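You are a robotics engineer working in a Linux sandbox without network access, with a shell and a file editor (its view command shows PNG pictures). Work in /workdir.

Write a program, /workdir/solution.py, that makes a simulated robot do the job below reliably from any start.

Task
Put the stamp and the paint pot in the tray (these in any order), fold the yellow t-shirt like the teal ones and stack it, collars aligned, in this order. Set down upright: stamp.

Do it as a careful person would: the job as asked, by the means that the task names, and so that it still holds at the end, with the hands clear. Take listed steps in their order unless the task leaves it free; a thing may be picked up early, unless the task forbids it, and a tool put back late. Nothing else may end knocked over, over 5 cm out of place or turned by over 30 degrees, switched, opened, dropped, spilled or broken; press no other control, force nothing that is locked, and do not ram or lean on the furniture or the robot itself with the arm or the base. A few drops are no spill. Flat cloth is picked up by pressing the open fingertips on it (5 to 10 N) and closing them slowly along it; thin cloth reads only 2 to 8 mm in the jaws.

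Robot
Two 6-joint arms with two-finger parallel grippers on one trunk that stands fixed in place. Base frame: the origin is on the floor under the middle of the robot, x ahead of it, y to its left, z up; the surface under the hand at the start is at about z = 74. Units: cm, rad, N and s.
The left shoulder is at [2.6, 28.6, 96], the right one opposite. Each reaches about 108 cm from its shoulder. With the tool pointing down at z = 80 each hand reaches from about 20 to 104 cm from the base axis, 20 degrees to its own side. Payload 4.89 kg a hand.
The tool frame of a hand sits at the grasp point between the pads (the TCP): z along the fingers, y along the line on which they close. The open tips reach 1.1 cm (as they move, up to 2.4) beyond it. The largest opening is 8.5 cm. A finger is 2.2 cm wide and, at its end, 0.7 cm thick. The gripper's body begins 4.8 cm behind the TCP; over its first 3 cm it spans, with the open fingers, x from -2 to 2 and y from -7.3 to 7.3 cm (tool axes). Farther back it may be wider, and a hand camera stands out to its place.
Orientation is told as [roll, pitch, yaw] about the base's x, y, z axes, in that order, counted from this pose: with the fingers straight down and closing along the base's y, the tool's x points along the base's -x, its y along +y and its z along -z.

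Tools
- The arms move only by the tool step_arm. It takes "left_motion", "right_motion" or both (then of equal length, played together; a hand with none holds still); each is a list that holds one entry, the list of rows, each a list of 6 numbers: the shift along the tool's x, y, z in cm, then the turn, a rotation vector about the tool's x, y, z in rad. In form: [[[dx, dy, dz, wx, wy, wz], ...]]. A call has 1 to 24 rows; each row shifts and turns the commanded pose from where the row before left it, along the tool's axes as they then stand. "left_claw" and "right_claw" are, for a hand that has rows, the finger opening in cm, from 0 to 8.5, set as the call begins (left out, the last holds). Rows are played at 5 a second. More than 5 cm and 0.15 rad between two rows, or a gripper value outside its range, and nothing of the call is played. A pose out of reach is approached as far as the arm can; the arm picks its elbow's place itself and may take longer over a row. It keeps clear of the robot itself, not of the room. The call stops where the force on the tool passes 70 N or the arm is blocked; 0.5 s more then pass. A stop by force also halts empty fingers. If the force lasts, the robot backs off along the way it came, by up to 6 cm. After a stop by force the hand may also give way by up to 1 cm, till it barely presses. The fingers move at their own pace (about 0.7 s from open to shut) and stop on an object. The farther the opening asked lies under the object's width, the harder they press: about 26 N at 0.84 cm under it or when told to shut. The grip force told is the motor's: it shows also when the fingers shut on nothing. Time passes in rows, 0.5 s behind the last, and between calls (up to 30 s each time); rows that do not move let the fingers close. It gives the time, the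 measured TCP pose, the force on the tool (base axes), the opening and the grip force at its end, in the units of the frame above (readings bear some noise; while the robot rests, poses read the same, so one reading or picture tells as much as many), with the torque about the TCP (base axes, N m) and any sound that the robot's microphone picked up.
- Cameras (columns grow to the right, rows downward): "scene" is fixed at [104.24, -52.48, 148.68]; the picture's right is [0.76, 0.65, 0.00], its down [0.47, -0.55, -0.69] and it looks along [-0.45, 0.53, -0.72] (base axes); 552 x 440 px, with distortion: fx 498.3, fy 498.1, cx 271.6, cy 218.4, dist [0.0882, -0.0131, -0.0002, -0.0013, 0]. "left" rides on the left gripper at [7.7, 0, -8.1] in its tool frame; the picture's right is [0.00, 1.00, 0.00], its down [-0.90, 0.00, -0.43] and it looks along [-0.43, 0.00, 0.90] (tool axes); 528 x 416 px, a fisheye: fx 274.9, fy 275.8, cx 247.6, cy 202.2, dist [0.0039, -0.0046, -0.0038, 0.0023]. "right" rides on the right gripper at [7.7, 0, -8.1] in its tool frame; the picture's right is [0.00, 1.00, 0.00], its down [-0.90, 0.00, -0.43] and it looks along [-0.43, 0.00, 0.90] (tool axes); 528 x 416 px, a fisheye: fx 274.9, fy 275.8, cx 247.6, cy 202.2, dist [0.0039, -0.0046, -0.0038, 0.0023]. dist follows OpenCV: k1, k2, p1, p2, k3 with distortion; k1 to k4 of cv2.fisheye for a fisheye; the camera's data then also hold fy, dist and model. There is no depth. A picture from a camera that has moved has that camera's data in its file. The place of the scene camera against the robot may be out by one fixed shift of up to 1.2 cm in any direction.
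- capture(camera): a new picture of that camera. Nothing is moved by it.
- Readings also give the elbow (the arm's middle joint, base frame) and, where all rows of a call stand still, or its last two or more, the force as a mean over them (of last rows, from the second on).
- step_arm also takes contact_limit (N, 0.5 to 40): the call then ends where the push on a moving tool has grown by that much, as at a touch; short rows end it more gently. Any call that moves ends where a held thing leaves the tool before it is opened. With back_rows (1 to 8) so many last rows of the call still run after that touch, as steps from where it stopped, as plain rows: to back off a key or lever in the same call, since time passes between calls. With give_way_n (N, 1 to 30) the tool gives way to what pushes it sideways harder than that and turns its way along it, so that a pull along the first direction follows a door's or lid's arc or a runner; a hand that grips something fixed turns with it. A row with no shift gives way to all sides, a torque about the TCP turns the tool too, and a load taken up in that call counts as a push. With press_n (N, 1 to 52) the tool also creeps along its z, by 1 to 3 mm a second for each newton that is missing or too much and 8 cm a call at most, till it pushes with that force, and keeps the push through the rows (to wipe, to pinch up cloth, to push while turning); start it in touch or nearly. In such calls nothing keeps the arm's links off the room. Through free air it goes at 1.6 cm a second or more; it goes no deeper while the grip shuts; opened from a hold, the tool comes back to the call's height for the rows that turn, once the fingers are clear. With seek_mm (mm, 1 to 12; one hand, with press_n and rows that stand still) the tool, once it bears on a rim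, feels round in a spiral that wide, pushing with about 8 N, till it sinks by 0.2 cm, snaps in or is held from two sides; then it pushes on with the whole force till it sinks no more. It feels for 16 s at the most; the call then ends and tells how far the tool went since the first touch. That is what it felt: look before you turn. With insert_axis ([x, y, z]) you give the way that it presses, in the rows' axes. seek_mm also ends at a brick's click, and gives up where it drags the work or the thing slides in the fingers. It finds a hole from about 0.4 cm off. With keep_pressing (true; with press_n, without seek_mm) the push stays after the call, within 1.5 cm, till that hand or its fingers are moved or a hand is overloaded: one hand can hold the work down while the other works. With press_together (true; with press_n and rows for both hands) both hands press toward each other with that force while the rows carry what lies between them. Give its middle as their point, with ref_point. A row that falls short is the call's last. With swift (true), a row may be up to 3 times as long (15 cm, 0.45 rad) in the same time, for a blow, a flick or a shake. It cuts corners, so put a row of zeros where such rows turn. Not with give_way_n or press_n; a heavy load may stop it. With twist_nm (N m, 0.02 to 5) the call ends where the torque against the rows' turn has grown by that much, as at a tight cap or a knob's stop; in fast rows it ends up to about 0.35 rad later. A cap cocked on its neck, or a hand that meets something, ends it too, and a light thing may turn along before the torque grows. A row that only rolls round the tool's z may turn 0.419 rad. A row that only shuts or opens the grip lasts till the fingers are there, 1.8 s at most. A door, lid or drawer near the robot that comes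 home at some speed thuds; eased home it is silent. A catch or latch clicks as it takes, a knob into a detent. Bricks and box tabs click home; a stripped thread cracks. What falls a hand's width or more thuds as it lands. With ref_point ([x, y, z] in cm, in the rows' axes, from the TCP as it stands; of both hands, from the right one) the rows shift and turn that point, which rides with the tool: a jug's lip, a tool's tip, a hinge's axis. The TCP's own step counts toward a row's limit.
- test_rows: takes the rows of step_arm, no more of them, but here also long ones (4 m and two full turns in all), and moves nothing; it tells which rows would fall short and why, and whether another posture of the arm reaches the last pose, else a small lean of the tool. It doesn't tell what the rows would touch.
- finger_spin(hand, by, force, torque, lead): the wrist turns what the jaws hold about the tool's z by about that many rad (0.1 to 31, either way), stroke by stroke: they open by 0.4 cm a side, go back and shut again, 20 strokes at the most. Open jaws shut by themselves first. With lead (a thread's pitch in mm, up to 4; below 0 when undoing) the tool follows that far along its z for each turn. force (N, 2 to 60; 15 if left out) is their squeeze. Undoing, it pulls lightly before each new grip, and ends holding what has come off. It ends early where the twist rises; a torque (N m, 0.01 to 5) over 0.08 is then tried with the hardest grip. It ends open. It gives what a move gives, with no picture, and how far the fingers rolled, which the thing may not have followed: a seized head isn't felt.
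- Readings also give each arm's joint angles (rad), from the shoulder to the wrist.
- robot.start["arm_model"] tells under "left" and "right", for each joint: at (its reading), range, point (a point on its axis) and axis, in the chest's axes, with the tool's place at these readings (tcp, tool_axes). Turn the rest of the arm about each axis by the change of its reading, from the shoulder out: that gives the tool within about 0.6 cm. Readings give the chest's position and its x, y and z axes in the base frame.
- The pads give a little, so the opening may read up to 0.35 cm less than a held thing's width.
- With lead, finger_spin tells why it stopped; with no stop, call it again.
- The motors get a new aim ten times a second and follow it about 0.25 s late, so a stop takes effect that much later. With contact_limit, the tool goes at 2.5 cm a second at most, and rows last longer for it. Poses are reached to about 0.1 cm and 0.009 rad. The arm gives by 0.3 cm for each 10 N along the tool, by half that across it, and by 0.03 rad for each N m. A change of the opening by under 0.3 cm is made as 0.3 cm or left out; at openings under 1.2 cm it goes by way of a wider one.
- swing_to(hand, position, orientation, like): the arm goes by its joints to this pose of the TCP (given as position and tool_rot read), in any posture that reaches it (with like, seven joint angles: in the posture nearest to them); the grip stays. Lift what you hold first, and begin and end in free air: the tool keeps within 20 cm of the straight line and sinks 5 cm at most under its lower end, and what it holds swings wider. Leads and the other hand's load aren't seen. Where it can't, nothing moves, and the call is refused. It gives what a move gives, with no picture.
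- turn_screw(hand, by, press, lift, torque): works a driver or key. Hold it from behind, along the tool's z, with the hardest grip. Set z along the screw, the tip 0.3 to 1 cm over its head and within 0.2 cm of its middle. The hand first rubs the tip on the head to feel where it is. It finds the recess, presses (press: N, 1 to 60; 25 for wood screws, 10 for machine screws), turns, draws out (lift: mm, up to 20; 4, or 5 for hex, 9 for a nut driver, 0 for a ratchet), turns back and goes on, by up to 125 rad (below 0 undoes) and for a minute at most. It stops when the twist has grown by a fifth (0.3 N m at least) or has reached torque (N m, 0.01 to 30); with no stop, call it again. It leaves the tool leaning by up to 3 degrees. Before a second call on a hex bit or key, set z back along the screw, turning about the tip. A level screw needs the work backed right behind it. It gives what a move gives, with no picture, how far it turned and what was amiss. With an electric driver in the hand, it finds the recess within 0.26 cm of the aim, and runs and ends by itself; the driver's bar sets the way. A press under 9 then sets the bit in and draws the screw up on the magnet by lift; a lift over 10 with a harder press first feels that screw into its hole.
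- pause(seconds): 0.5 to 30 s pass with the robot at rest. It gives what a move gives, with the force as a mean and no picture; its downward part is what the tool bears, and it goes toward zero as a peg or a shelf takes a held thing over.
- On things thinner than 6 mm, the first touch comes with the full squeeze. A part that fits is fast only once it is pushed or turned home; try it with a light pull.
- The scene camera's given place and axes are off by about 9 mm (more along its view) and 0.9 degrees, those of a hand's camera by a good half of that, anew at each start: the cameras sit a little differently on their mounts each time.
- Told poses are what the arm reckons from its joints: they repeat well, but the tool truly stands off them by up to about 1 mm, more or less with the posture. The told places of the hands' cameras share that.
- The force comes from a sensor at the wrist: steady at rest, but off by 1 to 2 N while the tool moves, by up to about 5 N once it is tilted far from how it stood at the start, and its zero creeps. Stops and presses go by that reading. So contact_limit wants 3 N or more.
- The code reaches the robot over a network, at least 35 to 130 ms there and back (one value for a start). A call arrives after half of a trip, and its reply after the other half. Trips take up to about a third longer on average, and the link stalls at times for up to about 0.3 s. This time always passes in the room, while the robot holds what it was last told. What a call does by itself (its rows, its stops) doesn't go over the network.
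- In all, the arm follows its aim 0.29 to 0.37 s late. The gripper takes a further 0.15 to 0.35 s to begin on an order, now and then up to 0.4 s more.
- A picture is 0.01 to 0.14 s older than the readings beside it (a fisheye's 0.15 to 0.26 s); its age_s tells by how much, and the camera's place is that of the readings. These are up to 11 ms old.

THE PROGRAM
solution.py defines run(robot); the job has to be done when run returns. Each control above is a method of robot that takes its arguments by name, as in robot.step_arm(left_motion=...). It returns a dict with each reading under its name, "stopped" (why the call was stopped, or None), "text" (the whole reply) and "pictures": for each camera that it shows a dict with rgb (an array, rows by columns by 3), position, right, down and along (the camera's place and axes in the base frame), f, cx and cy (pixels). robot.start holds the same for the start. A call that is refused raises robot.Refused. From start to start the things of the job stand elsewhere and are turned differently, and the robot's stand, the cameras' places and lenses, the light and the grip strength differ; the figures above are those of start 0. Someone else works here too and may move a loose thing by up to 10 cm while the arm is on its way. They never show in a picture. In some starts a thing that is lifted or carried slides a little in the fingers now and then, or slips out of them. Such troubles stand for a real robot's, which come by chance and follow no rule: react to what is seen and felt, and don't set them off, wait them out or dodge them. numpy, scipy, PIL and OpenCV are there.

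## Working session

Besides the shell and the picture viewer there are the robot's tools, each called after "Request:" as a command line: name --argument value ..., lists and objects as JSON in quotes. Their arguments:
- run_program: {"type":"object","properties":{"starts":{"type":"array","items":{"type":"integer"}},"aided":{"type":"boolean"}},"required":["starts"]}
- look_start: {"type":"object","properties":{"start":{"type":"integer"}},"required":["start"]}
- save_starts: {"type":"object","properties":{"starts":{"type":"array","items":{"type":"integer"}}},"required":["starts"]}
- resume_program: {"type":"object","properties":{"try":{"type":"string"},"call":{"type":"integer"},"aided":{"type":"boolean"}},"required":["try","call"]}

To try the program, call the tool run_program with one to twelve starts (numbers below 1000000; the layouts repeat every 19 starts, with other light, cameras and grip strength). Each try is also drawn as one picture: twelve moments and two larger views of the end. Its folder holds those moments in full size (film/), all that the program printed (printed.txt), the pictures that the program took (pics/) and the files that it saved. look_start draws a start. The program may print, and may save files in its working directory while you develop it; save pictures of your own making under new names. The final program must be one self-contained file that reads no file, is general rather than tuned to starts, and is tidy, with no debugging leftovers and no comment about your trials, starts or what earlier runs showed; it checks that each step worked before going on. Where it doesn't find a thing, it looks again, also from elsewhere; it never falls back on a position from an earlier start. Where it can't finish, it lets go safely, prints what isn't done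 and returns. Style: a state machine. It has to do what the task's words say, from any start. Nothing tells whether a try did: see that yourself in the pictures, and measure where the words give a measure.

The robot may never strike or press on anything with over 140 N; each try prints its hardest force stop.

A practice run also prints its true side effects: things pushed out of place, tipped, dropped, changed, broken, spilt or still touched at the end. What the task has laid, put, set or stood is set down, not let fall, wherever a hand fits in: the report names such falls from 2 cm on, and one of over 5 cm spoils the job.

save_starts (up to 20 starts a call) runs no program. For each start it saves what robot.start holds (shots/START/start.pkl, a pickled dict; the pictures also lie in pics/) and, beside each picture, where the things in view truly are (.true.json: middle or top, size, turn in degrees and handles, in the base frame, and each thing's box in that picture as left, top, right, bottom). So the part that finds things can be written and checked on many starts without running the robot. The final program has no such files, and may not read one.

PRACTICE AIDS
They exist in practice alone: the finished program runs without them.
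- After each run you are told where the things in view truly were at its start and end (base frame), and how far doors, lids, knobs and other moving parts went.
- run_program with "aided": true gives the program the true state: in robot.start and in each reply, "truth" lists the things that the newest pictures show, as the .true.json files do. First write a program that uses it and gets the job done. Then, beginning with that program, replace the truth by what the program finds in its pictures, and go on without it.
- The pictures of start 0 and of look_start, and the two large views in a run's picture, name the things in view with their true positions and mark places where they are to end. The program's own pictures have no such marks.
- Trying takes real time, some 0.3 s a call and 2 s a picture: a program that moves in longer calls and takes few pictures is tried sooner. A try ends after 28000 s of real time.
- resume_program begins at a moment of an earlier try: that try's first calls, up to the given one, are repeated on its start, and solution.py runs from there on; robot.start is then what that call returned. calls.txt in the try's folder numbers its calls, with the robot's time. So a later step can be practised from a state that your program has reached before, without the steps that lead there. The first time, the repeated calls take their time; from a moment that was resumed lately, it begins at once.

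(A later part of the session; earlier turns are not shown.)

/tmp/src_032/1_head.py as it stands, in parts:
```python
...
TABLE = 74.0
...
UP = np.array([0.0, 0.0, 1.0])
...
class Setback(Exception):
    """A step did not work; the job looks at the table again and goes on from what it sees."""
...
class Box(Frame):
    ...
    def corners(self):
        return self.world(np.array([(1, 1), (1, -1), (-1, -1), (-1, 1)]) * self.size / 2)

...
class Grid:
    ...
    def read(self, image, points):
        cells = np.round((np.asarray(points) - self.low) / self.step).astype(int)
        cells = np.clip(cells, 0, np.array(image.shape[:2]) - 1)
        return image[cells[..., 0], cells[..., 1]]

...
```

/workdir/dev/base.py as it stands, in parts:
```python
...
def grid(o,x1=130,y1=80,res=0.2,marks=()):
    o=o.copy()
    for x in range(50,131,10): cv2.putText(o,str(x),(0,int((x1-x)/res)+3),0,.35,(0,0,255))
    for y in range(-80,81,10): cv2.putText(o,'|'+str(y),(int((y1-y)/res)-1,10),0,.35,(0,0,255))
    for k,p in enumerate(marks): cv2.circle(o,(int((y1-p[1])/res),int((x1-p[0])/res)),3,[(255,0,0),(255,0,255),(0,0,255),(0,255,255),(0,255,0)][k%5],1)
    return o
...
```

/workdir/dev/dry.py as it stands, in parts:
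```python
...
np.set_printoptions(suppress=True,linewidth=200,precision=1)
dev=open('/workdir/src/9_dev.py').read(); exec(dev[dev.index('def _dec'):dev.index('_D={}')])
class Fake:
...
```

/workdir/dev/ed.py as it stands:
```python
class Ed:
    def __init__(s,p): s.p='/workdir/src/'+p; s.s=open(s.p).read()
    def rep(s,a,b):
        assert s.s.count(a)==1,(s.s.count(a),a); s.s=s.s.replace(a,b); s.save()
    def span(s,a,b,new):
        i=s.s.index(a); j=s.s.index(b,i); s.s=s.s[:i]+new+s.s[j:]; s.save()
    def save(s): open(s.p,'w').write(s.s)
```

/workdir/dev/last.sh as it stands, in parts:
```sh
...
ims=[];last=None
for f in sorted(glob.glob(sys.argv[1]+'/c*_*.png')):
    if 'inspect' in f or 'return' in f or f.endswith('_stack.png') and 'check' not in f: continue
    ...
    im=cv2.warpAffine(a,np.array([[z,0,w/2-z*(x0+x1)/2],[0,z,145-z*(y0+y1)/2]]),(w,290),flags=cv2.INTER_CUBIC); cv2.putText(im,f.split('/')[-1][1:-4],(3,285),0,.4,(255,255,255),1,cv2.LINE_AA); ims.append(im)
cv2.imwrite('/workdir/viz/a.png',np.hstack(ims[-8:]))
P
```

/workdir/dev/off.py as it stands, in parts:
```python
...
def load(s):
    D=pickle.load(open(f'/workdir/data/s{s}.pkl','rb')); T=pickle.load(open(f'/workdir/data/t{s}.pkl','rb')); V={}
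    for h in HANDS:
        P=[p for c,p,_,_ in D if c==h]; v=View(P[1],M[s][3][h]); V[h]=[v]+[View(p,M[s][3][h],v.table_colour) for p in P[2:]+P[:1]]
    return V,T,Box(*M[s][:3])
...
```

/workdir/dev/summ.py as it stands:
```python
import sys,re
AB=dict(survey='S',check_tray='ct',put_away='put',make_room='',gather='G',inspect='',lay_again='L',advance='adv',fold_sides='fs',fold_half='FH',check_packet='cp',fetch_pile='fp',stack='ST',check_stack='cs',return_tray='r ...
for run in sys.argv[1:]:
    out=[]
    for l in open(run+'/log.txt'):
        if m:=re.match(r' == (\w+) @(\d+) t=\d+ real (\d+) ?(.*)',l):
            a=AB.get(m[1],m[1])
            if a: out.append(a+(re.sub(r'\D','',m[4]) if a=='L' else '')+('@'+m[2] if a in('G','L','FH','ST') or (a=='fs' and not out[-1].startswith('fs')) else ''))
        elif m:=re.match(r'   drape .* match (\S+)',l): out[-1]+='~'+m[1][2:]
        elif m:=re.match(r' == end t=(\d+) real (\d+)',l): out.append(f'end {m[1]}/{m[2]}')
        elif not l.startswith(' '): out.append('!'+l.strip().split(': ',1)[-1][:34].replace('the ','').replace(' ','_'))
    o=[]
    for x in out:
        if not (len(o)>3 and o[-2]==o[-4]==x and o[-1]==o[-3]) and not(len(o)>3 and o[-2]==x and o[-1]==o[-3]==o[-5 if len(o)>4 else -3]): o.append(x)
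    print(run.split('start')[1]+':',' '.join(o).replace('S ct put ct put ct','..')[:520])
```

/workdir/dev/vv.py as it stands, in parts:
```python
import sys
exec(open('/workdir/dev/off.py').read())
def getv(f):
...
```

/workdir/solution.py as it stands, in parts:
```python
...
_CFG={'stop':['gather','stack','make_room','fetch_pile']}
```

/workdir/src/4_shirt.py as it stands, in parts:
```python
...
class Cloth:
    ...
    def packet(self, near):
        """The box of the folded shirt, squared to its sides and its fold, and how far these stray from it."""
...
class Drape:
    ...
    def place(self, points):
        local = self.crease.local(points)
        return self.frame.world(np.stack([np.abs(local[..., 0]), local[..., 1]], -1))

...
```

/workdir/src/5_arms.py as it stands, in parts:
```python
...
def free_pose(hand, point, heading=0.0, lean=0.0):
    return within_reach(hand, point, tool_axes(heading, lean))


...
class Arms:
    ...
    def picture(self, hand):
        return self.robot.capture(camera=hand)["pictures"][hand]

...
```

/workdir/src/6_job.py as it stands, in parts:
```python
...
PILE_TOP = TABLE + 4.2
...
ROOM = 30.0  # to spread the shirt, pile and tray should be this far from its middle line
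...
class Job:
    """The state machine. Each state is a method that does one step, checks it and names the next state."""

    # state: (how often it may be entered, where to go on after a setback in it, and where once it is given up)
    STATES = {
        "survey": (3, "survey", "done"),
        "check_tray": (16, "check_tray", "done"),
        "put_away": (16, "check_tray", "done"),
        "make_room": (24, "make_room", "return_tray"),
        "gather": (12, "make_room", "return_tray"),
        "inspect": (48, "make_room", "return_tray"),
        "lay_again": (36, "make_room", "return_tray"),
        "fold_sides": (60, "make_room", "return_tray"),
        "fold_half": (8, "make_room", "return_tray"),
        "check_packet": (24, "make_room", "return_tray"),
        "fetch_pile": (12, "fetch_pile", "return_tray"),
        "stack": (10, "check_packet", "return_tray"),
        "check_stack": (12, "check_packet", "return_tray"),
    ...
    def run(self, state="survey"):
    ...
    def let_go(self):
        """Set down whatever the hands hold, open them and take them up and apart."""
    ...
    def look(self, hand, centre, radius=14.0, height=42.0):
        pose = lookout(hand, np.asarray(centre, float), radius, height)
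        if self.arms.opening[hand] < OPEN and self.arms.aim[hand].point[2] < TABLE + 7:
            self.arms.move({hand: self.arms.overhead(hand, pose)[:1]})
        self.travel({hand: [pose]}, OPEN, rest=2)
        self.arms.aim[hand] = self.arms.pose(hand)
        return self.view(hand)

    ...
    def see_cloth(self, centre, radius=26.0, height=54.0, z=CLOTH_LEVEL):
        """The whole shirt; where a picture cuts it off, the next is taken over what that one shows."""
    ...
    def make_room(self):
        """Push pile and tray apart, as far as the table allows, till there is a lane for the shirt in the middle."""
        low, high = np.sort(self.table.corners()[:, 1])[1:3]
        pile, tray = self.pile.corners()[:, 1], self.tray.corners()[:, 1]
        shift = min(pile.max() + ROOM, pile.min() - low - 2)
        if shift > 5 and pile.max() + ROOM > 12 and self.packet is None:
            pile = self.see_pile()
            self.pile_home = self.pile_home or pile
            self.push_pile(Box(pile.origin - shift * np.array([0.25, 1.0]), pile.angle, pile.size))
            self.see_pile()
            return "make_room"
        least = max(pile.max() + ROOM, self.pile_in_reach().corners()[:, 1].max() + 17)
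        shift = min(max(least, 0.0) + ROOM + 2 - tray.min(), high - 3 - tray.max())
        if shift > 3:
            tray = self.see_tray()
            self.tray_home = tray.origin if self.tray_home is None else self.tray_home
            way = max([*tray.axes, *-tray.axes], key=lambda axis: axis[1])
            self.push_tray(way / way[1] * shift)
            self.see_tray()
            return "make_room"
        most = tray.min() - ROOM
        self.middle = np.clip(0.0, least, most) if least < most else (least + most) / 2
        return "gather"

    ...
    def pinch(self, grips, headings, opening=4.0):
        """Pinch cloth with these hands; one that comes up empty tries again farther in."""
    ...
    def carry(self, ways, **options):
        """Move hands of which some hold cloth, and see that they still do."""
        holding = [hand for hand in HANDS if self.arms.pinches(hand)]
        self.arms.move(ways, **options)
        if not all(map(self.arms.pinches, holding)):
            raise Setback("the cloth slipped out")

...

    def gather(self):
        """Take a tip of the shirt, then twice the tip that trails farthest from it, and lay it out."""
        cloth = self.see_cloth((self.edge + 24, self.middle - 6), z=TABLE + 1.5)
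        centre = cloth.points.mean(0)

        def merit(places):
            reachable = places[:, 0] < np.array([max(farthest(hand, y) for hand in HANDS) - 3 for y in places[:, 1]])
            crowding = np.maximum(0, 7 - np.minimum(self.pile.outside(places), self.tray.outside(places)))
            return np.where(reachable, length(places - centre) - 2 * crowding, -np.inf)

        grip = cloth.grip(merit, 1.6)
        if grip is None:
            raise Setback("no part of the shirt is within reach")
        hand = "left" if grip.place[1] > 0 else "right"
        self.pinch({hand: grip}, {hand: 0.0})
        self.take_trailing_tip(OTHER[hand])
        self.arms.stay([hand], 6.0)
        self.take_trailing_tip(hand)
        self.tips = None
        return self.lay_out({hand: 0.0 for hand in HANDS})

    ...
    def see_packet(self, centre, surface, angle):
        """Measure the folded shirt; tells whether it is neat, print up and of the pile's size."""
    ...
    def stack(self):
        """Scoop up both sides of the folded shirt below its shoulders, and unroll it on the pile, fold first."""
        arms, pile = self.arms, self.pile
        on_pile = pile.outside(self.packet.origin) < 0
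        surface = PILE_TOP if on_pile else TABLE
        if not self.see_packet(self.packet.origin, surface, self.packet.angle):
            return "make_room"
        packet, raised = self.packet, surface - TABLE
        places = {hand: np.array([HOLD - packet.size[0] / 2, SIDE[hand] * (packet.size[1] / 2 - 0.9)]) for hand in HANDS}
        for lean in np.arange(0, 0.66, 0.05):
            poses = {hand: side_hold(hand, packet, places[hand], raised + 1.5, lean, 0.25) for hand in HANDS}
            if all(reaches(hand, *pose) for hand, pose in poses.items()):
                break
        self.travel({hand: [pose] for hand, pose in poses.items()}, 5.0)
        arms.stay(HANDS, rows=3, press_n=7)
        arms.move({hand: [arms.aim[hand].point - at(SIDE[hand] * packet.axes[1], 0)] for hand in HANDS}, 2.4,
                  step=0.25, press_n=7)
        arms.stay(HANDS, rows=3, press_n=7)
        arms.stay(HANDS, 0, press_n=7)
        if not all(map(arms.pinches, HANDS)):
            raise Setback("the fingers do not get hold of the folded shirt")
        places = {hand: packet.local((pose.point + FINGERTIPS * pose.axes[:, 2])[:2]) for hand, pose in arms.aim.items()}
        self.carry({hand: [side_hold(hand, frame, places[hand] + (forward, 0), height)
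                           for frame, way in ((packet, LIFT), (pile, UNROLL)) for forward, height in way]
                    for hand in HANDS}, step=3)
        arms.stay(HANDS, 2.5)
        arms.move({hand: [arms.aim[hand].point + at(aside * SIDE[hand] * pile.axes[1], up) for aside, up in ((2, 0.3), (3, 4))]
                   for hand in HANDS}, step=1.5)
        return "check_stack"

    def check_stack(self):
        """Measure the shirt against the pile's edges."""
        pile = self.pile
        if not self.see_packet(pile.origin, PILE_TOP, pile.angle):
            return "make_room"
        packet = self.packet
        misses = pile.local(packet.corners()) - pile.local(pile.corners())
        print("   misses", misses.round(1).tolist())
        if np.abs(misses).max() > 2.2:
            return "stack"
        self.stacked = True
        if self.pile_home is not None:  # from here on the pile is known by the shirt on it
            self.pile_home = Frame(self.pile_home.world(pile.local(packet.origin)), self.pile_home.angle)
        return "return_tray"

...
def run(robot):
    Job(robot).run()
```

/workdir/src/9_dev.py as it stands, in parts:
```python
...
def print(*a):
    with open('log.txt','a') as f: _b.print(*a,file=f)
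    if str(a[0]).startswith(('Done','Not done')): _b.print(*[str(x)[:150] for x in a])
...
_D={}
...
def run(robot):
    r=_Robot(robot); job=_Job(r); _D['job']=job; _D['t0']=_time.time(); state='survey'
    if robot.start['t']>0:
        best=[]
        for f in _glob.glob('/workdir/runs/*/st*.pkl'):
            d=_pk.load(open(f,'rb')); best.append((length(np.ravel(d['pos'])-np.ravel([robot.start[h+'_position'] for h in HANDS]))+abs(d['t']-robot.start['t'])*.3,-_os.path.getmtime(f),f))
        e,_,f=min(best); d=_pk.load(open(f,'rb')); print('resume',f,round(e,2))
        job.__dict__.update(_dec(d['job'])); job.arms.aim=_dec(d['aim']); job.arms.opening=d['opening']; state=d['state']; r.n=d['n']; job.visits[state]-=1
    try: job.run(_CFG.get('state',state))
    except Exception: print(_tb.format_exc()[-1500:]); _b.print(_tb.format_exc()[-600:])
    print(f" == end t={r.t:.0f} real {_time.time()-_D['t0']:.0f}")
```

```bash
cd /workdir; cat > /tmp/e.py <<'E'
import sys; sys.path.insert(0,'/workdir/dev')
from ed import Ed
e=Ed('6_job.py')
e.rep(''' and pile.max() + ROOM > 12 and self.packet is None:''',''' and pile.max() + ROOM > 12:''')
e.rep('''        "make_room": (24, "make_room", "return_tray"),
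''','''        "make_room": (32, "shift_shirt", "return_tray"),
        "shift_shirt": (10, "make_room", "return_tray"),
''')
e.rep('''    def gather(self):
''','''    def shift_shirt(self):
        """Take the shirt by its middle, off the pile if it lies there, and lay it down between pile and tray."""
        cloth = self.see_cloth((self.edge + 24, (self.middle + self.pile.origin[1]) / 2), z=TABLE + 3)
        grip = cloth.grip(partial(cloth.grid.read, cloth.depth))
        if grip is None:
            raise Setback("no part of the shirt is within reach")
        hand = "left" if grip.place[1] > 0 else "right"
        self.pinch({hand: grip}, {hand: 0.0})
        self.carry({hand: [free_pose(hand, self.arms.aim[hand].point + 12 * UP)]})
        self.middle = np.clip((self.pile.corners()[:, 1].max() + self.tray.corners()[:, 1].min()) / 2, 0, 15)
        self.let_go()
        return "make_room"

    def gather(self):
''')
e.rep('''        if not self.see_packet(pile.origin, PILE_TOP, pile.angle):
            return "make_room"
''','''        if not self.see_packet(pile.origin, PILE_TOP, pile.angle):
            return "shift_shirt"
''')
e.rep('''        if not self.see_packet(self.packet.origin, surface, self.packet.angle):
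            return "make_room"
''','''        if not self.see_packet(self.packet.origin, surface, self.packet.angle):
            return "shift_shirt" if on_pile else "make_room"
''')
e=Ed('9_dev.py')
e.rep('''    except Exception: print(_tb''','''    except Exception: print(_tb''') if False else None
e.rep('''    try: job.run(_CFG.get('state',state))
''','''    try:
        job.run(_CFG.get('state',state))
        if job.stacked:
            _D['state']='final_stack'; job.see_cloth(job.pile.origin,15,36,PILE_TOP+1.5)
            cv2.imwrite('final.png',job.look('right',job.pile.origin,14,19).picture['rgb'][...,::-1]); job.let_go()
''')
E
python3 /tmp/e.py; dev/build.sh "{'real':5400}"; cat dev/dry.py | head -60
```

```text
1660 solution.py
"""dry.py state.pkl state view.pkl : run one state on a mock robot with one saved view"""
import sys,glob,pickle
exec(''.join(open(f).read() for f in sorted(glob.glob('/workdir/src/[1-6]_*.py'))))
np.set_printoptions(suppress=True,linewidth=200,precision=1)
dev=open('/workdir/src/9_dev.py').read(); exec(dev[dev.index('def _dec'):dev.index('_D={}')])
class Fake:
    class Refused(Exception): pass
    def __init__(s,aim):
        s.p=dict(aim); s.g=dict(left=8.5,right=8.5); s.start=s.read()
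    def read(s):
        o=dict(stopped=None)
        for h in HANDS: o[h+'_position']=s.p[h].point; o[h+'_tool_rot']=Rotation.from_matrix(s.p[h].axes@FINGERS_DOWN.T).as_euler('xyz'); o[h+'_finger_gap']=s.g[h]
        return o
    def step_arm(s,**k):
        for h in HANDS:
            if h+'_motion' in k:
                for r in k[h+'_motion'][0]:
                    s.p[h]=Pose(s.p[h].point+s.p[h].axes@r[:3],s.p[h].axes@turn(r[3:]))
                    if not reaches(h,*s.p[h]): print('    unreachable row',h,s.p[h].point)
                s.g[h]=max(k[h+'_claw'],0.4)
        if 'v' in sys.argv: print('  ',*[f"{h[0]} {s.p[h].point} g{s.g[h]}" for h in HANDS if h+'_motion' in k])
        return s.read()
def dry(st,state,v,**over):
    d=pickle.load(open(st,'rb')); job=Job(Fake(_dec(d['aim']))); job.__dict__.update(_dec(d['job'])); job.__dict__.update(over)
    p,m,c,_=pickle.load(open(v,'rb')); job.view=lambda h:View(p,m,c)
    if job.body is None: job.body=Cloth(job.view(0),job.table,CLOTH_LEVEL).body_frame(WAIST)
    try: print(state,'->',job.enter(state))
    except Setback as e: print(state,'setback',e)
    return job
if __name__=='__main__':
    R='/workdir/runs/020_start11/'; S=sorted(glob.glob(R+'st*fold_sides.pkl'))[0]
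    for st,v in (('fold_sides',136),('fold_sides',150),('fold_sides',164),('fold_half',164),('check_packet',183),('gather',134)): dry(S,st,R+f'v{v}.pkl')
    for st,v in ((67,69),(112,114),(132,134)):
        j=dry(R+f'st{st:03d}_inspect.pkl','inspect',R+f'v{v:03d}.pkl')
        if j.grips: print(j.tips, j.enter('lay_again'), j.laid_from)
```

Request:
run_program --starts '[38,39,40,42,43,44,47,49,51,52,54,55]' --aided true

```text
start 38: the program ran to its end; ended at 823 s after 349 calls; force stops 0; side effects: tee tray was pushed out of place; picture: runs/039_start38/film.png
truly, at the start (base frame, cm): stamp middle [85.9, -7.9, 77.1], turned 109.0 degrees; tray top [77.3, 10.6, 74.4], turned -85.0 degrees; paint pot middle [76.7, -4.3, 76.7], turned 123.0 degrees; yellow t-shirt middle [88.8, -23.2, 77.0], its own corners (two of the hem, then the upper outer ends) [[81.1, -21.0, 74.2], [87.6, -26.1, 74.5], [87.4, -31.8, 74.1], [83.5, -14.2, 74.1]], the middle of its top edge [98.7, -25.9, 74.9], 18% lying open; tray middle [77.3, 10.6, 75.1], turned -85.0 degrees; folded teal t-shirt middle [87.2, -50.3, 77.1], turned -60.0 degrees; folded teal t-shirt middle [88.4, -50.4, 75.0], turned -62.0 degrees
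truly, at the end (base frame, cm): stamp middle [79.2, 38.4, 77.5], turned 163.0 degrees; tray top [74.9, 38.0, 74.4], turned -85.0 degrees; paint pot middle [70.7, 37.8, 77.1], turned 123.0 degrees; yellow t-shirt middle [95.9, 0.6, 74.5], its own corners (two of the hem, then the upper outer ends) [[73.5, 17.5, 75.5], [73.1, -15.5, 74.8], [106.9, -26.2, 74.9], [109.2, 25.6, 75.2]], the middle of its top edge [98.0, 1.2, 74.7], 73% lying open; tray middle [74.9, 38.0, 75.1], turned -85.0 degrees
Not done: the yellow t-shirt is not folded and stacked neatly; the tray is not back in its place

start 39: the program ran to its end; ended at 810 s after 358 calls; force stops 0; side effects: market pile was pushed out of place; picture: runs/039_start39/film.png
truly, at the start (base frame, cm): stamp middle [84.9, 32.8, 77.1], turned 99.0 degrees; tray top [76.0, 62.0, 74.4], turned -90.0 degrees; paint pot middle [68.0, 41.4, 76.7], turned 71.0 degrees; yellow t-shirt middle [82.8, 15.7, 77.0], its own corners (two of the hem, then the upper outer ends) [[74.9, 14.4, 74.2], [82.9, 12.6, 74.5], [85.1, 7.4, 74.1], [74.1, 21.6, 74.1]], the middle of its top edge [92.8, 17.4, 74.9], 18% lying open; folded teal t-shirt middle [89.0, -15.5, 77.1], turned -110.0 degrees
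truly, at the end (base frame, cm): stamp middle [80.9, 62.0, 77.5], turned 99.0 degrees; tray top [76.0, 62.0, 74.4], turned -90.0 degrees; paint pot middle [71.7, 62.1, 77.1], turned 71.0 degrees; yellow t-shirt middle [82.4, 16.2, 76.4], its own corners (two of the hem, then the upper outer ends) [[75.7, 15.9, 74.2], [72.2, 12.4, 75.1], [86.1, 9.6, 74.1], [87.4, 14.2, 78.7]], the middle of its top edge [92.5, 20.0, 76.3], 20% lying open; tray middle [76.0, 62.0, 75.1], turned -90.0 degrees; folded teal t-shirt middle [87.5, -22.7, 77.1], turned -108.0 degrees; folded teal t-shirt middle [88.2, -23.4, 75.0], turned -110.0 degrees
Not done: the yellow t-shirt is not folded and stacked neatly; the pile is not back in its place

start 40: the program ran to its end; ended at 801 s after 354 calls; force stops 0; side effects: none; picture: runs/039_start40/film.png
truly, at the start (base frame, cm): stamp middle [72.3, -4.1, 77.1], turned -27.0 degrees; tray top [76.0, 22.0, 74.4], turned -90.0 degrees; paint pot middle [80.4, 1.3, 76.7], turned -103.0 degrees; yellow t-shirt middle [84.1, -27.5, 77.0], its own corners (two of the hem, then the upper outer ends) [[76.2, -26.0, 74.2], [83.2, -30.4, 74.5], [83.5, -36.1, 74.1], [78.0, -19.0, 74.1]], the middle of its top edge [94.2, -29.3, 74.9], 18% lying open; tray middle [76.0, 22.0, 75.1], turned -90.0 degrees; folded teal t-shirt middle [82.1, -54.5, 77.1], turned -85.0 degrees; folded teal t-shirt middle [83.5, -54.8, 75.0], turned -87.0 degrees
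truly, at the end (base frame, cm): stamp middle [71.7, 22.5, 77.5], turned -27.0 degrees; tray top [76.1, 22.5, 74.4], turned -90.0 degrees; paint pot middle [80.8, 22.7, 77.1], turned -102.0 degrees; yellow t-shirt middle [79.9, -57.4, 78.9], its own corners (two of the hem, then the upper outer ends) [[92.3, -49.4, 80.2], [88.9, -61.4, 79.5], [80.9, -55.0, 78.6], [78.1, -62.3, 79.4]], the middle of its top edge [90.5, -59.8, 78.8], 28% lying open; tray middle [76.1, 22.5, 75.1], turned -90.0 degrees; folded teal t-shirt middle [80.6, -53.6, 77.1], turned -90.0 degrees; folded teal t-shirt middle [81.4, -53.4, 75.0], turned -91.0 degrees
Done.

start 42: the program ran to its end; ended at 848 s after 358 calls; force stops 1, the hardest at 70 N; side effects: none; picture: runs/039_start42/film.png
truly, at the start (base frame, cm): stamp middle [69.2, 35.3, 77.1], turned 154.0 degrees; tray top [76.0, 62.0, 74.4], turned -90.0 degrees; paint pot middle [85.9, 29.3, 76.7], turned -48.0 degrees; yellow t-shirt middle [79.9, 18.0, 77.0], its own corners (two of the hem, then the upper outer ends) [[72.2, 20.3, 74.2], [78.7, 15.2, 74.5], [78.4, 9.5, 74.1], [74.7, 27.1, 74.1]], the middle of its top edge [89.7, 15.2, 74.9], 18% lying open
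truly, at the end (base frame, cm): stamp middle [71.5, 61.9, 77.5], turned 154.0 degrees; tray top [76.0, 62.0, 74.4], turned -90.0 degrees; paint pot middle [80.8, 62.0, 77.1], turned -91.0 degrees; yellow t-shirt middle [84.3, 24.9, 76.5], its own corners (two of the hem, then the upper outer ends) [[81.9, 20.1, 74.1], [89.7, 18.1, 74.1], [89.3, 23.8, 76.8], [76.9, 22.0, 74.1]], the middle of its top edge [86.3, 25.2, 74.3], 19% lying open; tray middle [76.0, 62.0, 75.1], turned -90.0 degrees; folded teal t-shirt middle [86.3, -22.7, 77.1], turned -69.0 degrees; folded teal t-shirt middle [87.6, -21.6, 75.0], turned -72.0 degrees
Not done: the yellow t-shirt is not folded and stacked neatly; the pile is not back in its place

start 43: the program ran to its end; ended at 457 s after 202 calls; force stops 0; side effects: none; picture: runs/039_start43/film.png
truly, at the start (base frame, cm): stamp middle [82.2, -8.1, 77.1], turned 162.0 degrees; tray top [76.0, 22.0, 74.4], turned -90.0 degrees; paint pot middle [91.1, 1.3, 76.7], turned -12.0 degrees; yellow t-shirt middle [82.6, -26.3, 77.0], its own corners (two of the hem, then the upper outer ends) [[74.7, -25.2, 74.2], [81.9, -29.3, 74.4], [82.5, -35.0, 74.1], [76.0, -18.2, 74.1]], the middle of its top edge [92.8, -27.5, 74.9], 18% lying open; tray middle [76.0, 22.0, 75.1], turned -90.0 degrees; folded teal t-shirt middle [75.1, -56.6, 77.1], turned -82.0 degrees; folded teal t-shirt middle [76.5, -56.6, 75.0], turned -84.0 degrees
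truly, at the end (base frame, cm): stamp middle [80.4, 22.9, 77.5], turned 156.0 degrees; tray top [75.9, 22.7, 74.4], turned -90.0 degrees; paint pot middle [71.6, 22.7, 77.1], turned -3.0 degrees; yellow t-shirt middle [75.4, -57.1, 79.2], its own corners (two of the hem, then the upper outer ends) [[83.7, -45.6, 78.8], [84.9, -63.2, 78.6], [78.1, -53.8, 78.6], [77.5, -63.0, 79.2]], the middle of its top edge [86.8, -56.9, 78.8], 28% lying open; tray middle [75.9, 22.7, 75.1], turned -90.0 degrees; folded teal t-shirt middle [75.3, -55.1, 77.1], turned -81.0 degrees; folded teal t-shirt middle [76.2, -53.4, 75.0], turned -85.0 degrees
Done.

start 44: the program ran to its end; ended at 354 s after 171 calls; force stops 0; side effects: none; picture: runs/039_start44/film.png
truly, at the start (base frame, cm): stamp middle [72.9, 44.6, 77.1], turned -134.0 degrees; tray top [81.0, 57.0, 74.4], turned -90.0 degrees; paint pot middle [82.7, 34.0, 76.7], turned -6.0 degrees; yellow t-shirt middle [79.2, 8.0, 77.0], its own corners (two of the hem, then the upper outer ends) [[72.2, 12.0, 74.2], [77.4, 5.5, 74.5], [75.9, 0.1, 74.1], [76.2, 18.1, 74.1]], the middle of its top edge [88.2, 3.1, 74.9], 18% lying open; folded teal t-shirt middle [79.8, -19.4, 77.1], turned -80.0 degrees; folded teal t-shirt middle [81.2, -19.3, 75.0], turned -83.0 degrees; tray middle [81.0, 57.0, 75.1], turned -90.0 degrees
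truly, at the end (base frame, cm): stamp middle [76.7, 57.1, 77.5], turned -134.0 degrees; tray top [81.0, 57.0, 74.4], turned -90.0 degrees; paint pot middle [85.8, 57.0, 77.1], turned -6.0 degrees; yellow t-shirt middle [78.2, -20.6, 79.4], its own corners (two of the hem, then the upper outer ends) [[87.2, -9.7, 78.7], [88.0, -28.8, 78.7], [78.7, -21.5, 78.6], [80.7, -25.9, 79.2]], the middle of its top edge [90.5, -18.6, 78.3], 28% lying open; folded teal t-shirt middle [79.6, -19.9, 77.1], turned -85.0 degrees; folded teal t-shirt middle [81.0, -20.7, 75.0], turned -87.0 degrees; tray middle [81.0, 57.0, 75.1], turned -90.0 degrees
Done.

start 47: the program ran to its end; ended at 877 s after 377 calls; force stops 0; side effects: none; picture: runs/039_start47/film.png
truly, at the start (base frame, cm): stamp middle [69.6, -1.1, 77.1], turned -84.0 degrees; tray top [81.0, 32.0, 74.4], turned -90.0 degrees; paint pot middle [84.2, -0.5, 76.7], turned 88.0 degrees; yellow t-shirt middle [90.2, -12.8, 77.0], its own corners (two of the hem, then the upper outer ends) [[83.5, -8.2, 74.2], [88.1, -15.1, 74.5], [86.1, -20.5, 74.1], [88.1, -2.5, 74.1]], the middle of its top edge [98.6, -18.5, 74.9], 17% lying open; tray middle [81.0, 32.0, 75.1], turned -90.0 degrees
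truly, at the end (base frame, cm): stamp middle [76.4, 37.2, 77.5], turned -84.0 degrees; tray top [81.0, 37.0, 74.4], turned -90.0 degrees; paint pot middle [85.8, 37.1, 77.1], turned 145.0 degrees; yellow t-shirt middle [80.5, 1.4, 75.3], its own corners (two of the hem, then the upper outer ends) [[88.4, 9.6, 74.9], [89.0, -2.1, 75.0], [80.4, -6.0, 75.1], [84.2, 0.0, 74.8]], the middle of its top edge [92.5, 0.0, 74.2], 29% lying open; tray middle [81.0, 37.0, 75.1], turned -90.0 degrees
Not done: the yellow t-shirt is not folded and stacked neatly; the tray is not back in its place

start 49: the program ran to its end; ended at 1076 s after 535 calls; force stops 0; side effects: market pile was pushed out of place; picture: runs/039_start49/film.png
truly, at the start (base frame, cm): stamp middle [92.1, -6.8, 77.1], turned 45.0 degrees; tray top [86.0, 12.0, 74.4], turned -90.0 degrees; paint pot middle [75.9, -8.3, 76.7], turned 167.0 degrees; yellow t-shirt middle [84.3, -36.4, 77.0], its own corners (two of the hem, then the upper outer ends) [[77.4, -32.3, 74.2], [82.5, -38.8, 74.5], [80.9, -44.3, 74.1], [81.4, -26.3, 74.1]], the middle of its top edge [93.2, -41.4, 74.9], 18% lying open; tray middle [86.0, 12.0, 75.1], turned -90.0 degrees
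truly, at the end (base frame, cm): stamp middle [90.6, 12.5, 77.5], turned 48.0 degrees; tray top [86.1, 12.6, 74.4], turned -90.0 degrees; paint pot middle [81.6, 12.6, 77.1], turned 168.0 degrees; yellow t-shirt middle [86.2, -4.2, 75.4], its own corners (two of the hem, then the upper outer ends) [[96.2, 1.1, 74.9], [92.2, -14.9, 76.7], [86.7, -5.8, 74.5], [83.3, 2.7, 75.0]], the middle of its top edge [97.9, -6.7, 74.8], 28% lying open; folded teal t-shirt middle [70.8, -38.4, 77.1], turned -75.0 degrees; folded teal t-shirt middle [73.3, -40.2, 72.4], turned -76.0 degrees
Not done: the yellow t-shirt is not folded and stacked neatly; the pile is not back in its place

start 51: the program ran to its end; ended at 757 s after 292 calls; force stops 0; side effects: tee tray was pushed out of place; picture: runs/039_start51/film.png
truly, at the start (base frame, cm): stamp middle [85.0, 9.2, 77.1], turned -30.0 degrees; tray top [86.0, 32.0, 74.4], turned -90.0 degrees; paint pot middle [76.0, -5.7, 76.7], turned -142.0 degrees; yellow t-shirt middle [92.5, -16.2, 77.0], its own corners (two of the hem, then the upper outer ends) [[85.9, -11.6, 74.2], [90.4, -18.5, 74.5], [88.4, -23.8, 74.1], [90.3, -5.9, 74.1]], the middle of its top edge [100.9, -21.9, 74.9], 18% lying open
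truly, at the end (base frame, cm): stamp middle [90.5, 38.6, 77.5], turned -30.0 degrees; tray top [86.0, 38.5, 74.4], turned -90.0 degrees; paint pot middle [81.6, 38.4, 77.1], turned -141.0 degrees; yellow t-shirt middle [94.1, 2.5, 74.6], its own corners (two of the hem, then the upper outer ends) [[87.4, -2.8, 74.1], [109.8, -21.5, 74.3], [72.2, -11.6, 74.8], [104.2, 22.6, 75.6]], the middle of its top edge [80.2, 14.9, 74.5], 64% lying open; tray middle [86.0, 38.5, 75.1], turned -90.0 degrees
Not done: the yellow t-shirt is not folded and stacked neatly; the tray is not back in its place

start 52: the program ran to its end; ended at 373 s after 178 calls; force stops 0; side effects: none; picture: runs/039_start52/film.png
truly, at the start (base frame, cm): stamp middle [90.9, 16.0, 77.1], turned 140.0 degrees; tray top [86.0, 37.0, 74.4], turned -90.0 degrees; paint pot middle [77.1, 13.4, 76.7], turned -137.0 degrees; yellow t-shirt middle [93.1, -10.1, 77.0], its own corners (two of the hem, then the upper outer ends) [[86.1, -6.2, 74.2], [91.3, -12.6, 74.5], [89.9, -18.1, 74.1], [89.9, -0.1, 74.1]], the middle of its top edge [102.1, -14.9, 74.9], 17% lying open; tray middle [86.0, 37.0, 75.1], turned -90.0 degrees; folded teal t-shirt middle [91.6, -42.9, 77.1], turned -92.0 degrees; folded teal t-shirt middle [92.5, -43.9, 75.0], turned -94.0 degrees
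truly, at the end (base frame, cm): stamp middle [90.8, 37.0, 77.5], turned -163.0 degrees; tray top [86.0, 37.0, 74.4], turned -90.0 degrees; paint pot middle [81.8, 37.0, 77.1], turned -139.0 degrees; yellow t-shirt middle [90.6, -42.5, 79.3], its own corners (two of the hem, then the upper outer ends) [[99.8, -34.0, 78.7], [99.6, -49.9, 78.7], [93.1, -40.9, 78.6], [88.0, -43.5, 80.3]], the middle of its top edge [103.8, -40.3, 78.1], 30% lying open; tray middle [86.0, 37.0, 75.1], turned -90.0 degrees
Done.

start 54: the program ran to its end; ended at 841 s after 364 calls; force stops 0; side effects: tee tray was pushed out of place; picture: runs/039_start54/film.png
truly, at the start (base frame, cm): stamp middle [78.8, 8.8, 77.1], turned 14.0 degrees; tray top [79.1, 20.8, 74.4], turned 79.0 degrees; paint pot middle [85.1, 0.6, 76.7], turned 70.0 degrees; yellow t-shirt middle [85.2, -18.9, 77.0], its own corners (two of the hem, then the upper outer ends) [[77.5, -16.9, 74.2], [84.1, -21.8, 74.5], [84.0, -27.5, 74.1], [79.7, -10.0, 74.1]], the middle of its top edge [95.1, -21.4, 74.9], 18% lying open; tray middle [79.1, 20.8, 75.1], turned 79.0 degrees; folded teal t-shirt middle [85.6, -42.7, 77.1], turned -95.0 degrees; folded teal t-shirt middle [86.5, -44.0, 75.0], turned -97.0 degrees
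truly, at the end (base frame, cm): stamp middle [78.4, 40.1, 77.5], turned 14.0 degrees; tray top [82.8, 39.1, 74.4], turned 79.0 degrees; paint pot middle [87.5, 38.2, 77.1], turned 70.0 degrees; yellow t-shirt middle [78.4, -1.1, 74.7], its own corners (two of the hem, then the upper outer ends) [[104.2, 5.5, 74.8], [102.6, -11.7, 74.7], [66.8, 4.5, 76.1], [64.8, -3.8, 75.6]], the middle of its top edge [56.7, -1.9, 73.5], 55% lying open; tray middle [82.8, 39.1, 75.1], turned 79.0 degrees; folded teal t-shirt middle [85.6, -42.7, 77.1], turned -95.0 degrees; folded teal t-shirt middle [86.5, -44.0, 75.0], turned -97.0 degrees
Not done: the yellow t-shirt is not folded and stacked neatly; the tray is not back in its place

start 55: the program ran to its end; ended at 354 s after 163 calls; force stops 0; side effects: none; picture: runs/039_start55/film.png
truly, at the start (base frame, cm): stamp middle [74.1, 12.0, 77.1], turned 46.0 degrees; tray top [76.0, 42.0, 74.4], turned -90.0 degrees; paint pot middle [85.6, 12.4, 76.7], turned 37.0 degrees; yellow t-shirt middle [80.4, -4.4, 77.0], its own corners (two of the hem, then the upper outer ends) [[72.8, -2.0, 74.2], [79.2, -7.2, 74.5], [78.8, -12.9, 74.1], [75.4, 4.8, 74.1]], the middle of its top edge [90.2, -7.4, 74.9], 18% lying open; tray middle [76.0, 42.0, 75.1], turned -90.0 degrees; folded teal t-shirt middle [79.5, -36.1, 77.1], turned -94.0 degrees
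truly, at the end (base frame, cm): stamp middle [71.6, 41.9, 77.5], turned 99.0 degrees; tray top [76.0, 42.0, 74.4], turned -90.0 degrees; paint pot middle [80.8, 41.9, 77.1], turned 38.0 degrees; yellow t-shirt middle [79.0, -36.4, 79.3], its own corners (two of the hem, then the upper outer ends) [[89.3, -28.8, 78.6], [85.4, -43.7, 79.2], [82.9, -32.3, 78.8], [82.1, -40.1, 79.3]], the middle of its top edge [91.2, -38.3, 78.3], 29% lying open; tray middle [76.0, 42.0, 75.1], turned -90.0 degrees; folded teal t-shirt middle [79.5, -36.1, 77.1], turned -94.0 degrees; folded teal t-shirt middle [80.4, -37.3, 75.0], turned -97.0 degrees
Done.
```

```bash
cd /workdir; rm -rf /tmp/src_039; cp -r src /tmp/src_039; python3 dev/summ.py runs/039_*
```

```text
38: S ct put ct ct G@43 L30@69 L20@79 L21@89 L31@99 L01@109 L32@119 fs@130 fs fs fs fs FH@166 !left_hand_fell_short_of_its_go G@183 L01@212 L32@222 fs@233 fs fs fs fs FH@282 cp G@295 !no_tip_of_shirt_trails_far_eno G@313 L01@339 !yellow_t-shirt_is_not_folded_a end 823/5427
39: S ct put ct ct G@43 L01@69 L32@79 fs@89 fs fs fs fs FH@131 cp G@145 L32@171 G@181 L32@210 L03@220 L32@230 L01@240 L32@250 fs@260 fs fs fs fs FH@314 cp fp ST@330 cs shift_shirt !yellow_t-shirt_is_not_folded_a end 810/5447
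40: S ct put !paint_pot_is_not_between_f ct put ct put G@53 L21@79 L01@89 L32@99 fs@110 fs fs FH@140 cp G@153 G@185 L32@212 L12@223 L02@233 L01@243 L32@253 fs@264 fs fs FH@288 cp fp fp fp ST@315 cs rt rt rp rp ct !Done. end 801/4817
42: S ct put ct ct G@43 L01@69 L32@79 fs@89 fs fs fs FH@117 cp G@131 !no_tip_of_shirt_trails_far_eno G@149 L30@175 L20@185 L21@195 L31@205 L01@215 !a_move_was_stopped:_stopped_in_row G@218 L30@245 L31@255 L01@265 L32@275 fs@285 fs fs fs fs FH@321 cp G@338 !no_tip_of_shirt_trails_far_eno !yellow_t-shirt_is_not_folded_a end 848/5568
43: S ct put ct ct G@43 L03@69 L02@79 L01@89 L32@99 fs@110 fs fs FH@134 cp fp fp fp ST@161 cs rt rt rp rp ct !Done. end 457/2545
44: S ct put ct ct G@43 L01@69 L32@79 fs@89 fs fs fs FH@117 cp fp ST@132 cs rt rp rp rp ct !Done. end 354/1966
47: S ct put ct ct G@43 L30@69 L31@79 L01@89 L32@99 L02@110 L01@120 L32@131 fs@142 fs fs fs fs FH@190 cp G@207 L32@233 L20@244 L21@254 L31@264 L01@274 L32@285 fs@296 fs fs fs fs FH@360 cp !yellow_t-shirt_is_not_folded_a end 877/5465
49: S ct put ct ct G@43 L21@69 L31@79 L01@89 L32@100 fs@110 fs fs fs fs FH@173 cp G@186 !no_tip_of_shirt_trails_far_eno G@204 L01@233 L32@244 fs@254 fs fs fs fs FH@308 cp fp fp fp fp !pile_is_not_seen fp fp !pile_is_not_seen fp !pile_is_not_seen !pile_is_not_seen fp !pile_is_not_seen fp fp !pile_is_not_seen fp !pile_is_not_seen !Giving_up_'fetch_pile'_after_12_at rt rt rp !pile_is_not_seen rp !pile_is_not_seen !pile_is_not_seen rp !pile_is_not_seen rp rp !pile_is_not_seen rp !pile_is_not_seen !pile_is_not_seen rp !pile
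51: S ct put ct ct G@43 L32@69 G@79 L12@105 G@115 L12@141 L31@152 L32@162 G@172 L12@198 G@208 G@237 G@266 !yellow_t-shirt_is_not_folded_a end 757/5422
52: S ct put ct !paint_pot_is_not_between_f ct put ct G@45 L01@71 L32@81 fs@92 fs fs fs FH@120 cp fp fp fp ST@147 cs rt rp rp ct !Done. end 374/2058
54: S ct put ct ct G@43 L30@69 L20@79 L21@89 L31@99 L01@109 L32@119 fs@130 fs FH@146 cp G@159 !no_tip_of_shirt_trails_far_eno G@177 L03@206 L02@216 L01@226 L32@236 fs@247 fs fs fs fs FH@283 cp G@296 L01@322 L32@332 fs@343 fs fs !yellow_t-shirt_is_not_folded_a end 841/5424
55: S ct put !stamp_touched_down_too_high ct put ct put G@49 L01@75 L32@85 fs@95 fs fs fs FH@125 cp fp ST@140 cs rt rp ct !Done. end 354/2079
```

```bash
cd /workdir; cat > dev/fa.py <<'P'
"""all fold attempts: strip + packet (mode a) or each fold_sides step of given attempts (mode s)"""
import sys,glob,cv2,numpy as np,re
def crop(f,w,h,z,label):
    a=cv2.imread(f); b=a.astype(int); m=(b[...,1]-b[...,0]>50)&(b[...,2]>110); r,c=np.argwhere(m).T; cy,cx=[(np.percentile(v,1)+np.percentile(v,99))/2 for v in(r,c)]
    im=cv2.warpAffine(a,np.array([[z,0,w/2-z*cx],[0,z,h/2-z*cy]]),(w,h),flags=cv2.INTER_AREA if z<1 else cv2.INTER_CUBIC)
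    for i,l in enumerate(label.split('\n')[::-1]): cv2.putText(im,l,(2,h-4-13*i),0,.4,(255,255,255),1,cv2.LINE_AA)
    return im
def attempts(run):
    cs=sorted(glob.glob(run+'/c*_*.png')); out=[]; cur=None; log=open(run+'/log.txt').read()
    for c in cs:
        k=c.split('/')[-1][5:-4]
        if k=='inspect': cur=None
        if k in('fold_sides','fold_half','check_packet'):
            if cur is None: cur=dict(fold_sides=[],fold_half=[],check_packet=[],run=run); out.append(cur)
            cur[k].append(c)
            if k=='check_packet':
                m=re.search(re.escape(c.split('/')[-1])+r'.*\n   packet.*collar (.*)',log); cur['faults']=' '.join(f'{x:.1f}' for x in eval(m.group(1))) if m else '-'
    return out
if __name__=='__main__':
    mode=sys.argv[1]; tiles=[]
    if mode=='a':
        for run in sys.argv[2:]:
            for a in attempts(run):
                if not a['fold_half']: continue
                n=run.split('start')[1]+' '+a['fold_half'][0].split('/')[-1][1:4]
                tiles.append(np.hstack([crop(a['fold_half'][0],125,230,.7,n),crop(a['check_packet'][0],190,230,1.05,a['faults']) if a['check_packet'] else np.zeros((230,190,3),np.uint8)]))
        while len(tiles)%5: tiles.append(np.zeros_like(tiles[0]))
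        cv2.imwrite('/workdir/viz/a.png',np.vstack([np.hstack(tiles[i:i+5]) for i in range(0,len(tiles),5)]))
    else:
        rows=[]
        for s in sys.argv[2:]:
            run,n=s.split(':'); a=[a for a in attempts(glob.glob('/workdir/runs/*'+run)[-1]) if a['fold_half'] and f'c{n}' in a['fold_half'][0]][0]
            fs=a['fold_sides']; ims=[crop(f,240 if i<2 else 180,240,.72,run[-2:]+' '+f.split('/')[-1][1:4]) for i,f in enumerate(fs)]+[crop(f,190,240,1.05,a['faults']) for f in a['check_packet'][:1]]
            rows.append(np.hstack(ims))
        w=max(r.shape[1] for r in rows); cv2.imwrite('/workdir/viz/a.png',np.vstack([np.pad(r,((0,0),(0,w-r.shape[1]),(0,0))) for r in rows]))
P
python3 dev/fa.py a runs/039_*
```

```text
(no output)
```

View /workdir/viz/a.png

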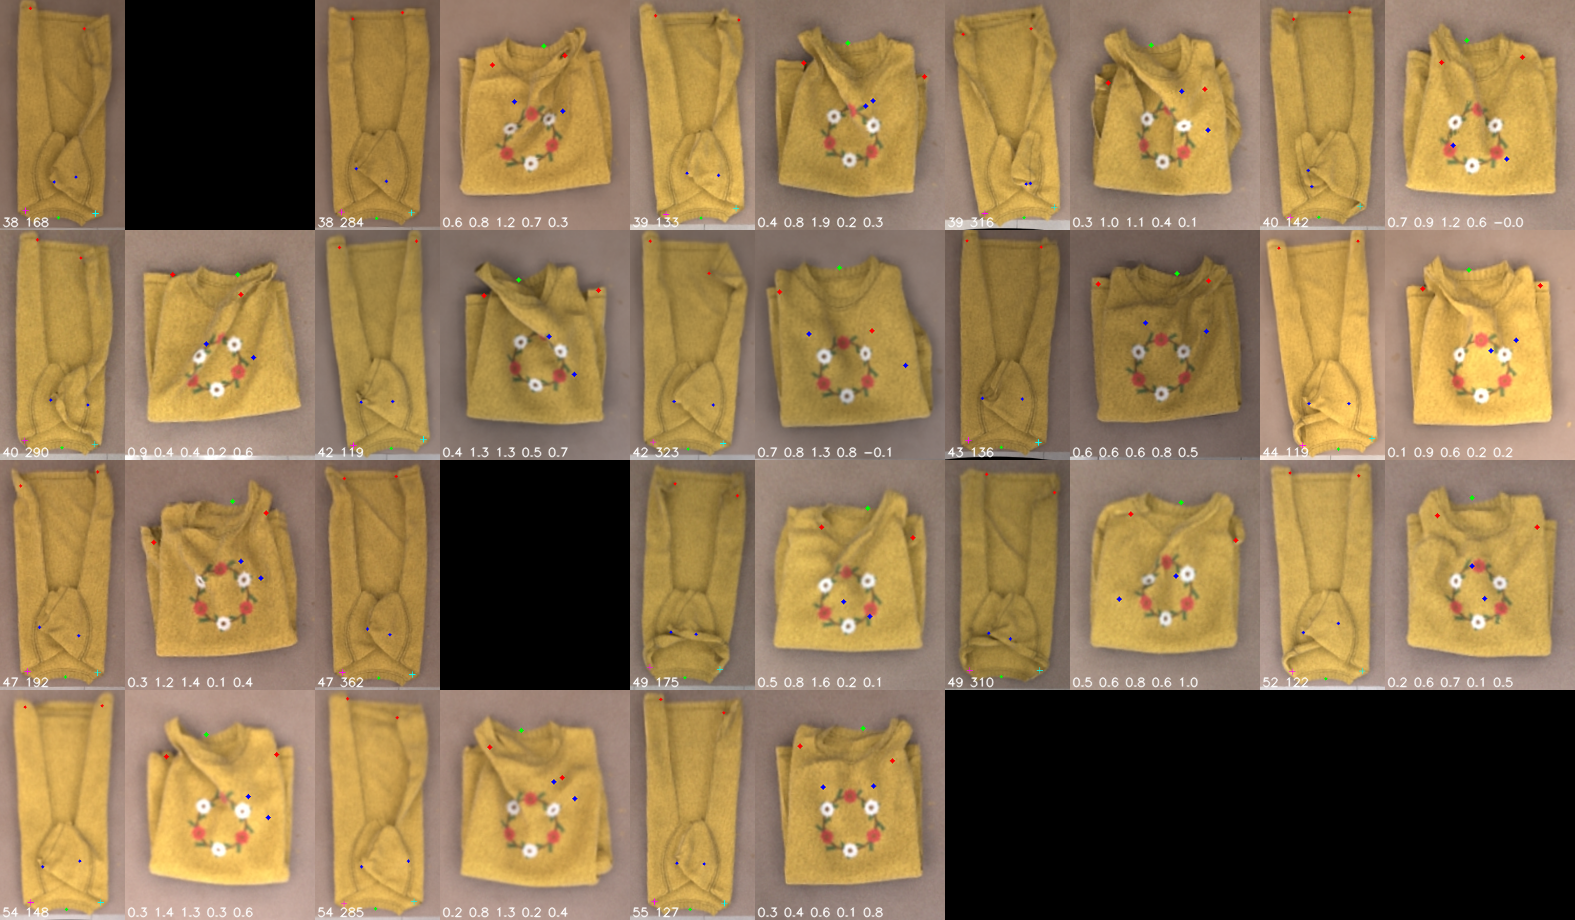

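```bash
cd /workdir; python3 - <<'P'
import re,glob
ears={'38_284':'R','39_133':'L','39_316':'L','40_142':'L','40_290':'R','42_119':'L','42_323':'-','43_136':'r','44_119':'L','47_192':'R','49_175':'R','49_310':'r','52_122':'-','54_148':'L','54_285':'L','55_127':'-','38_168':'?'}
for k,e in ears.items():
    s,n=k.split('_'); L=open(f'runs/039_start{s}/log.txt').read(); i=L.index(f'== fold_half @{int(n)-2}'); j=L.index('==',i+5); T=L[i:j].split('\n')
    out=[]; 
    for a,b in zip(T,T[1:]):
        if 'press_n' in a and 'press_n' not in b: out.append(' '.join(f"{h}({' '.join(p.split()[:2])})g{g}" for h,p,g in re.findall(r'([lr]) \[([^\]]*)\] F\[[^\]]*\] g([\d.]+)',a)))
    d=[l for l in T if 'drift' in l]; import numpy as np
    dr=np.mean(eval(d[0][9:d[0].index(']] ')+2])) if d else None
    k2=[i for i,l in enumerate(T) if 'drift' in l][0]
    print(k,e,' | '.join(out),'drift %.1f'%dr,' END',' '.join(f"{h}({' '.join(p.split())})g{g}" for h,p,g in re.findall(r'([lr]) \[([^\]]*)\] F\[[^\]]*\] g([\d.]+)',T[k2+1])))
P
```

```text
38_284 R l(66.7 7.8)g0.64 r(66.5 -8.4)g0.44 drift 0.7  END l(90.1 7.8 77.9)g0.2 r(90.3 -8.1 78.1)g0.44
39_133 L l(60.8 26.9)g0.43 r(62.1 11.2)g0.29 drift -1.3  END l(85.1 27. 78.)g0.41 r(85.3 11. 78.)g0.23
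39_316 L l(59.9 25.3)g0.49 r(61.3 9.8)g0.61 drift -1.8  END l(85. 25.9 78.)g0.49 r(85.4 10. 78.)g0.35
40_142 L l(59.9 6.7)g0.43 r(62.4 -9.3)g0.26 drift -1.0  END l(85.3 5.9 78.)g0.4 r(85.2 -10.1 78.)g0.26
40_290 R l(60.7 8.)g0.23 r(60.2 -8.)g0.4 drift -0.1  END l(85.3 7.1 78.1)g0.2 r(84.8 -9. 78.1)g0.36
42_119 L l(60.3 26.1)g0.41 r(61.6 10.3)g0.29 drift -0.2  END l(84.3 28.2 78.1)g0.41 r(85.4 12.2 78.)g0.23
42_323 - l(61.3 28.9)g0.0 r(60.7 13.2)g0.23 | l(61.8 29.1)g0.23 drift 3.6  END l(84.4 32.1 77.9)g0.23 r(85.4 16.1 77.8)g0.2
43_136 r l(60.3 6.6)g0.24 r(60.4 -9.4)g0.43 drift 2.3  END l(84. 8.6 78.1)g0.24 r(84.2 -7.5 78.)g0.41
44_119 L l(65.5 18.2)g0.31 r(67. 2.3)g0.31 drift -1.8  END l(89.5 19. 78.1)g0.31 r(90.3 2.9 78.)g0.28
47_192 R l(66.5 6.9)g0.0 r(66.3 -8.8)g0.59 | l(67.2 7.)g0.48 drift 2.4  END l(89.2 9.7 77.9)g0.48 r(90.2 -6.3 78.)g0.36
49_175 R l(72.1 3.9)g0.19 r(71.6 -12.1)g0.28 drift 1.2  END l(95.4 3.6 78.)g0.19 r(94.7 -12.5 78.1)g0.25
49_310 r l(72.4 4.2)g0.25 r(72.3 -11.6)g0.4 drift -0.2  END l(95.7 3. 78.)g0.25 r(95.3 -13.1 78.)g0.4
52_122 - l(71.4 7.)g0.26 r(71.8 -8.9)g0.38 drift -2.5  END l(95.3 4.6 77.9)g0.26 r(94.5 -11.5 77.9)g0.35
54_148 L l(61.1 7.4)g0.42 r(61.1 -8.6)g0.65 drift -0.7  END l(85.6 7.1 78.1)g0.42 r(85.5 -8.9 78.1)g0.42
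54_285 L l(61.4 6.7)g0.42 r(61.8 -9.1)g0.34 drift -1.6  END l(86. 5.1 78.1)g0.34 r(85.2 -10.9 78.)g0.34
55_127 - l(61.6 12.1)g0.36 r(61.2 -3.8)g0.36 drift 2.0  END l(84.8 13.9 78.1)g0.36 r(85.2 -2.3 78.1)g0.36
38_168 ? l(67.1 8.1)g0.0 r(66.5 -7.9)g0.6 | l(67.8 7.9)g0.72 drift 2.2  END l(89.6 9.9 78.1)g0.56 r(90.2 -6.1 77.9)g0.36
```

```bash
cd /workdir; python3 - <<'P'
import sys,pickle,cv2,numpy as np; sys.path.insert(0,'dev'); from fa import *
rows=[]
for s,n in ((39,133),(42,119),(40,290),(54,148),(42,323),(55,127)):
    a=[a for a in attempts(f'runs/039_start{s}') if a['fold_half'] and f'c{n}' in a['fold_half'][0]][0]
    im=cv2.imread(a['fold_half'][0]); b=im.astype(int); m=(b[...,1]-b[...,0]>50)&(b[...,2]>110); r,c=np.argwhere(m).T; cy=np.percentile(r,99.5)-35; cx=np.median(c[r>cy]); z=2.0
    t=[cv2.warpAffine(im,np.array([[z,0,160-z*cx],[0,z,110-z*cy]]),(320,220),flags=cv2.INTER_CUBIC)]
    for f in a['fold_half'][:0:-1]:
        p=pickle.load(open(f.replace('/c','/v').replace('_fold_half.png','.pkl'),'rb'))[0]['rgb'][...,::-1]; t.append(np.ascontiguousarray(p[90:310,100:400]))
    t.append(crop(a['check_packet'][0],260,220,1.25,f'{s} {n}')); rows.append(np.hstack(t))
cv2.imwrite('viz/a.png',np.vstack(rows))
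P
```

```text
(no output)
```

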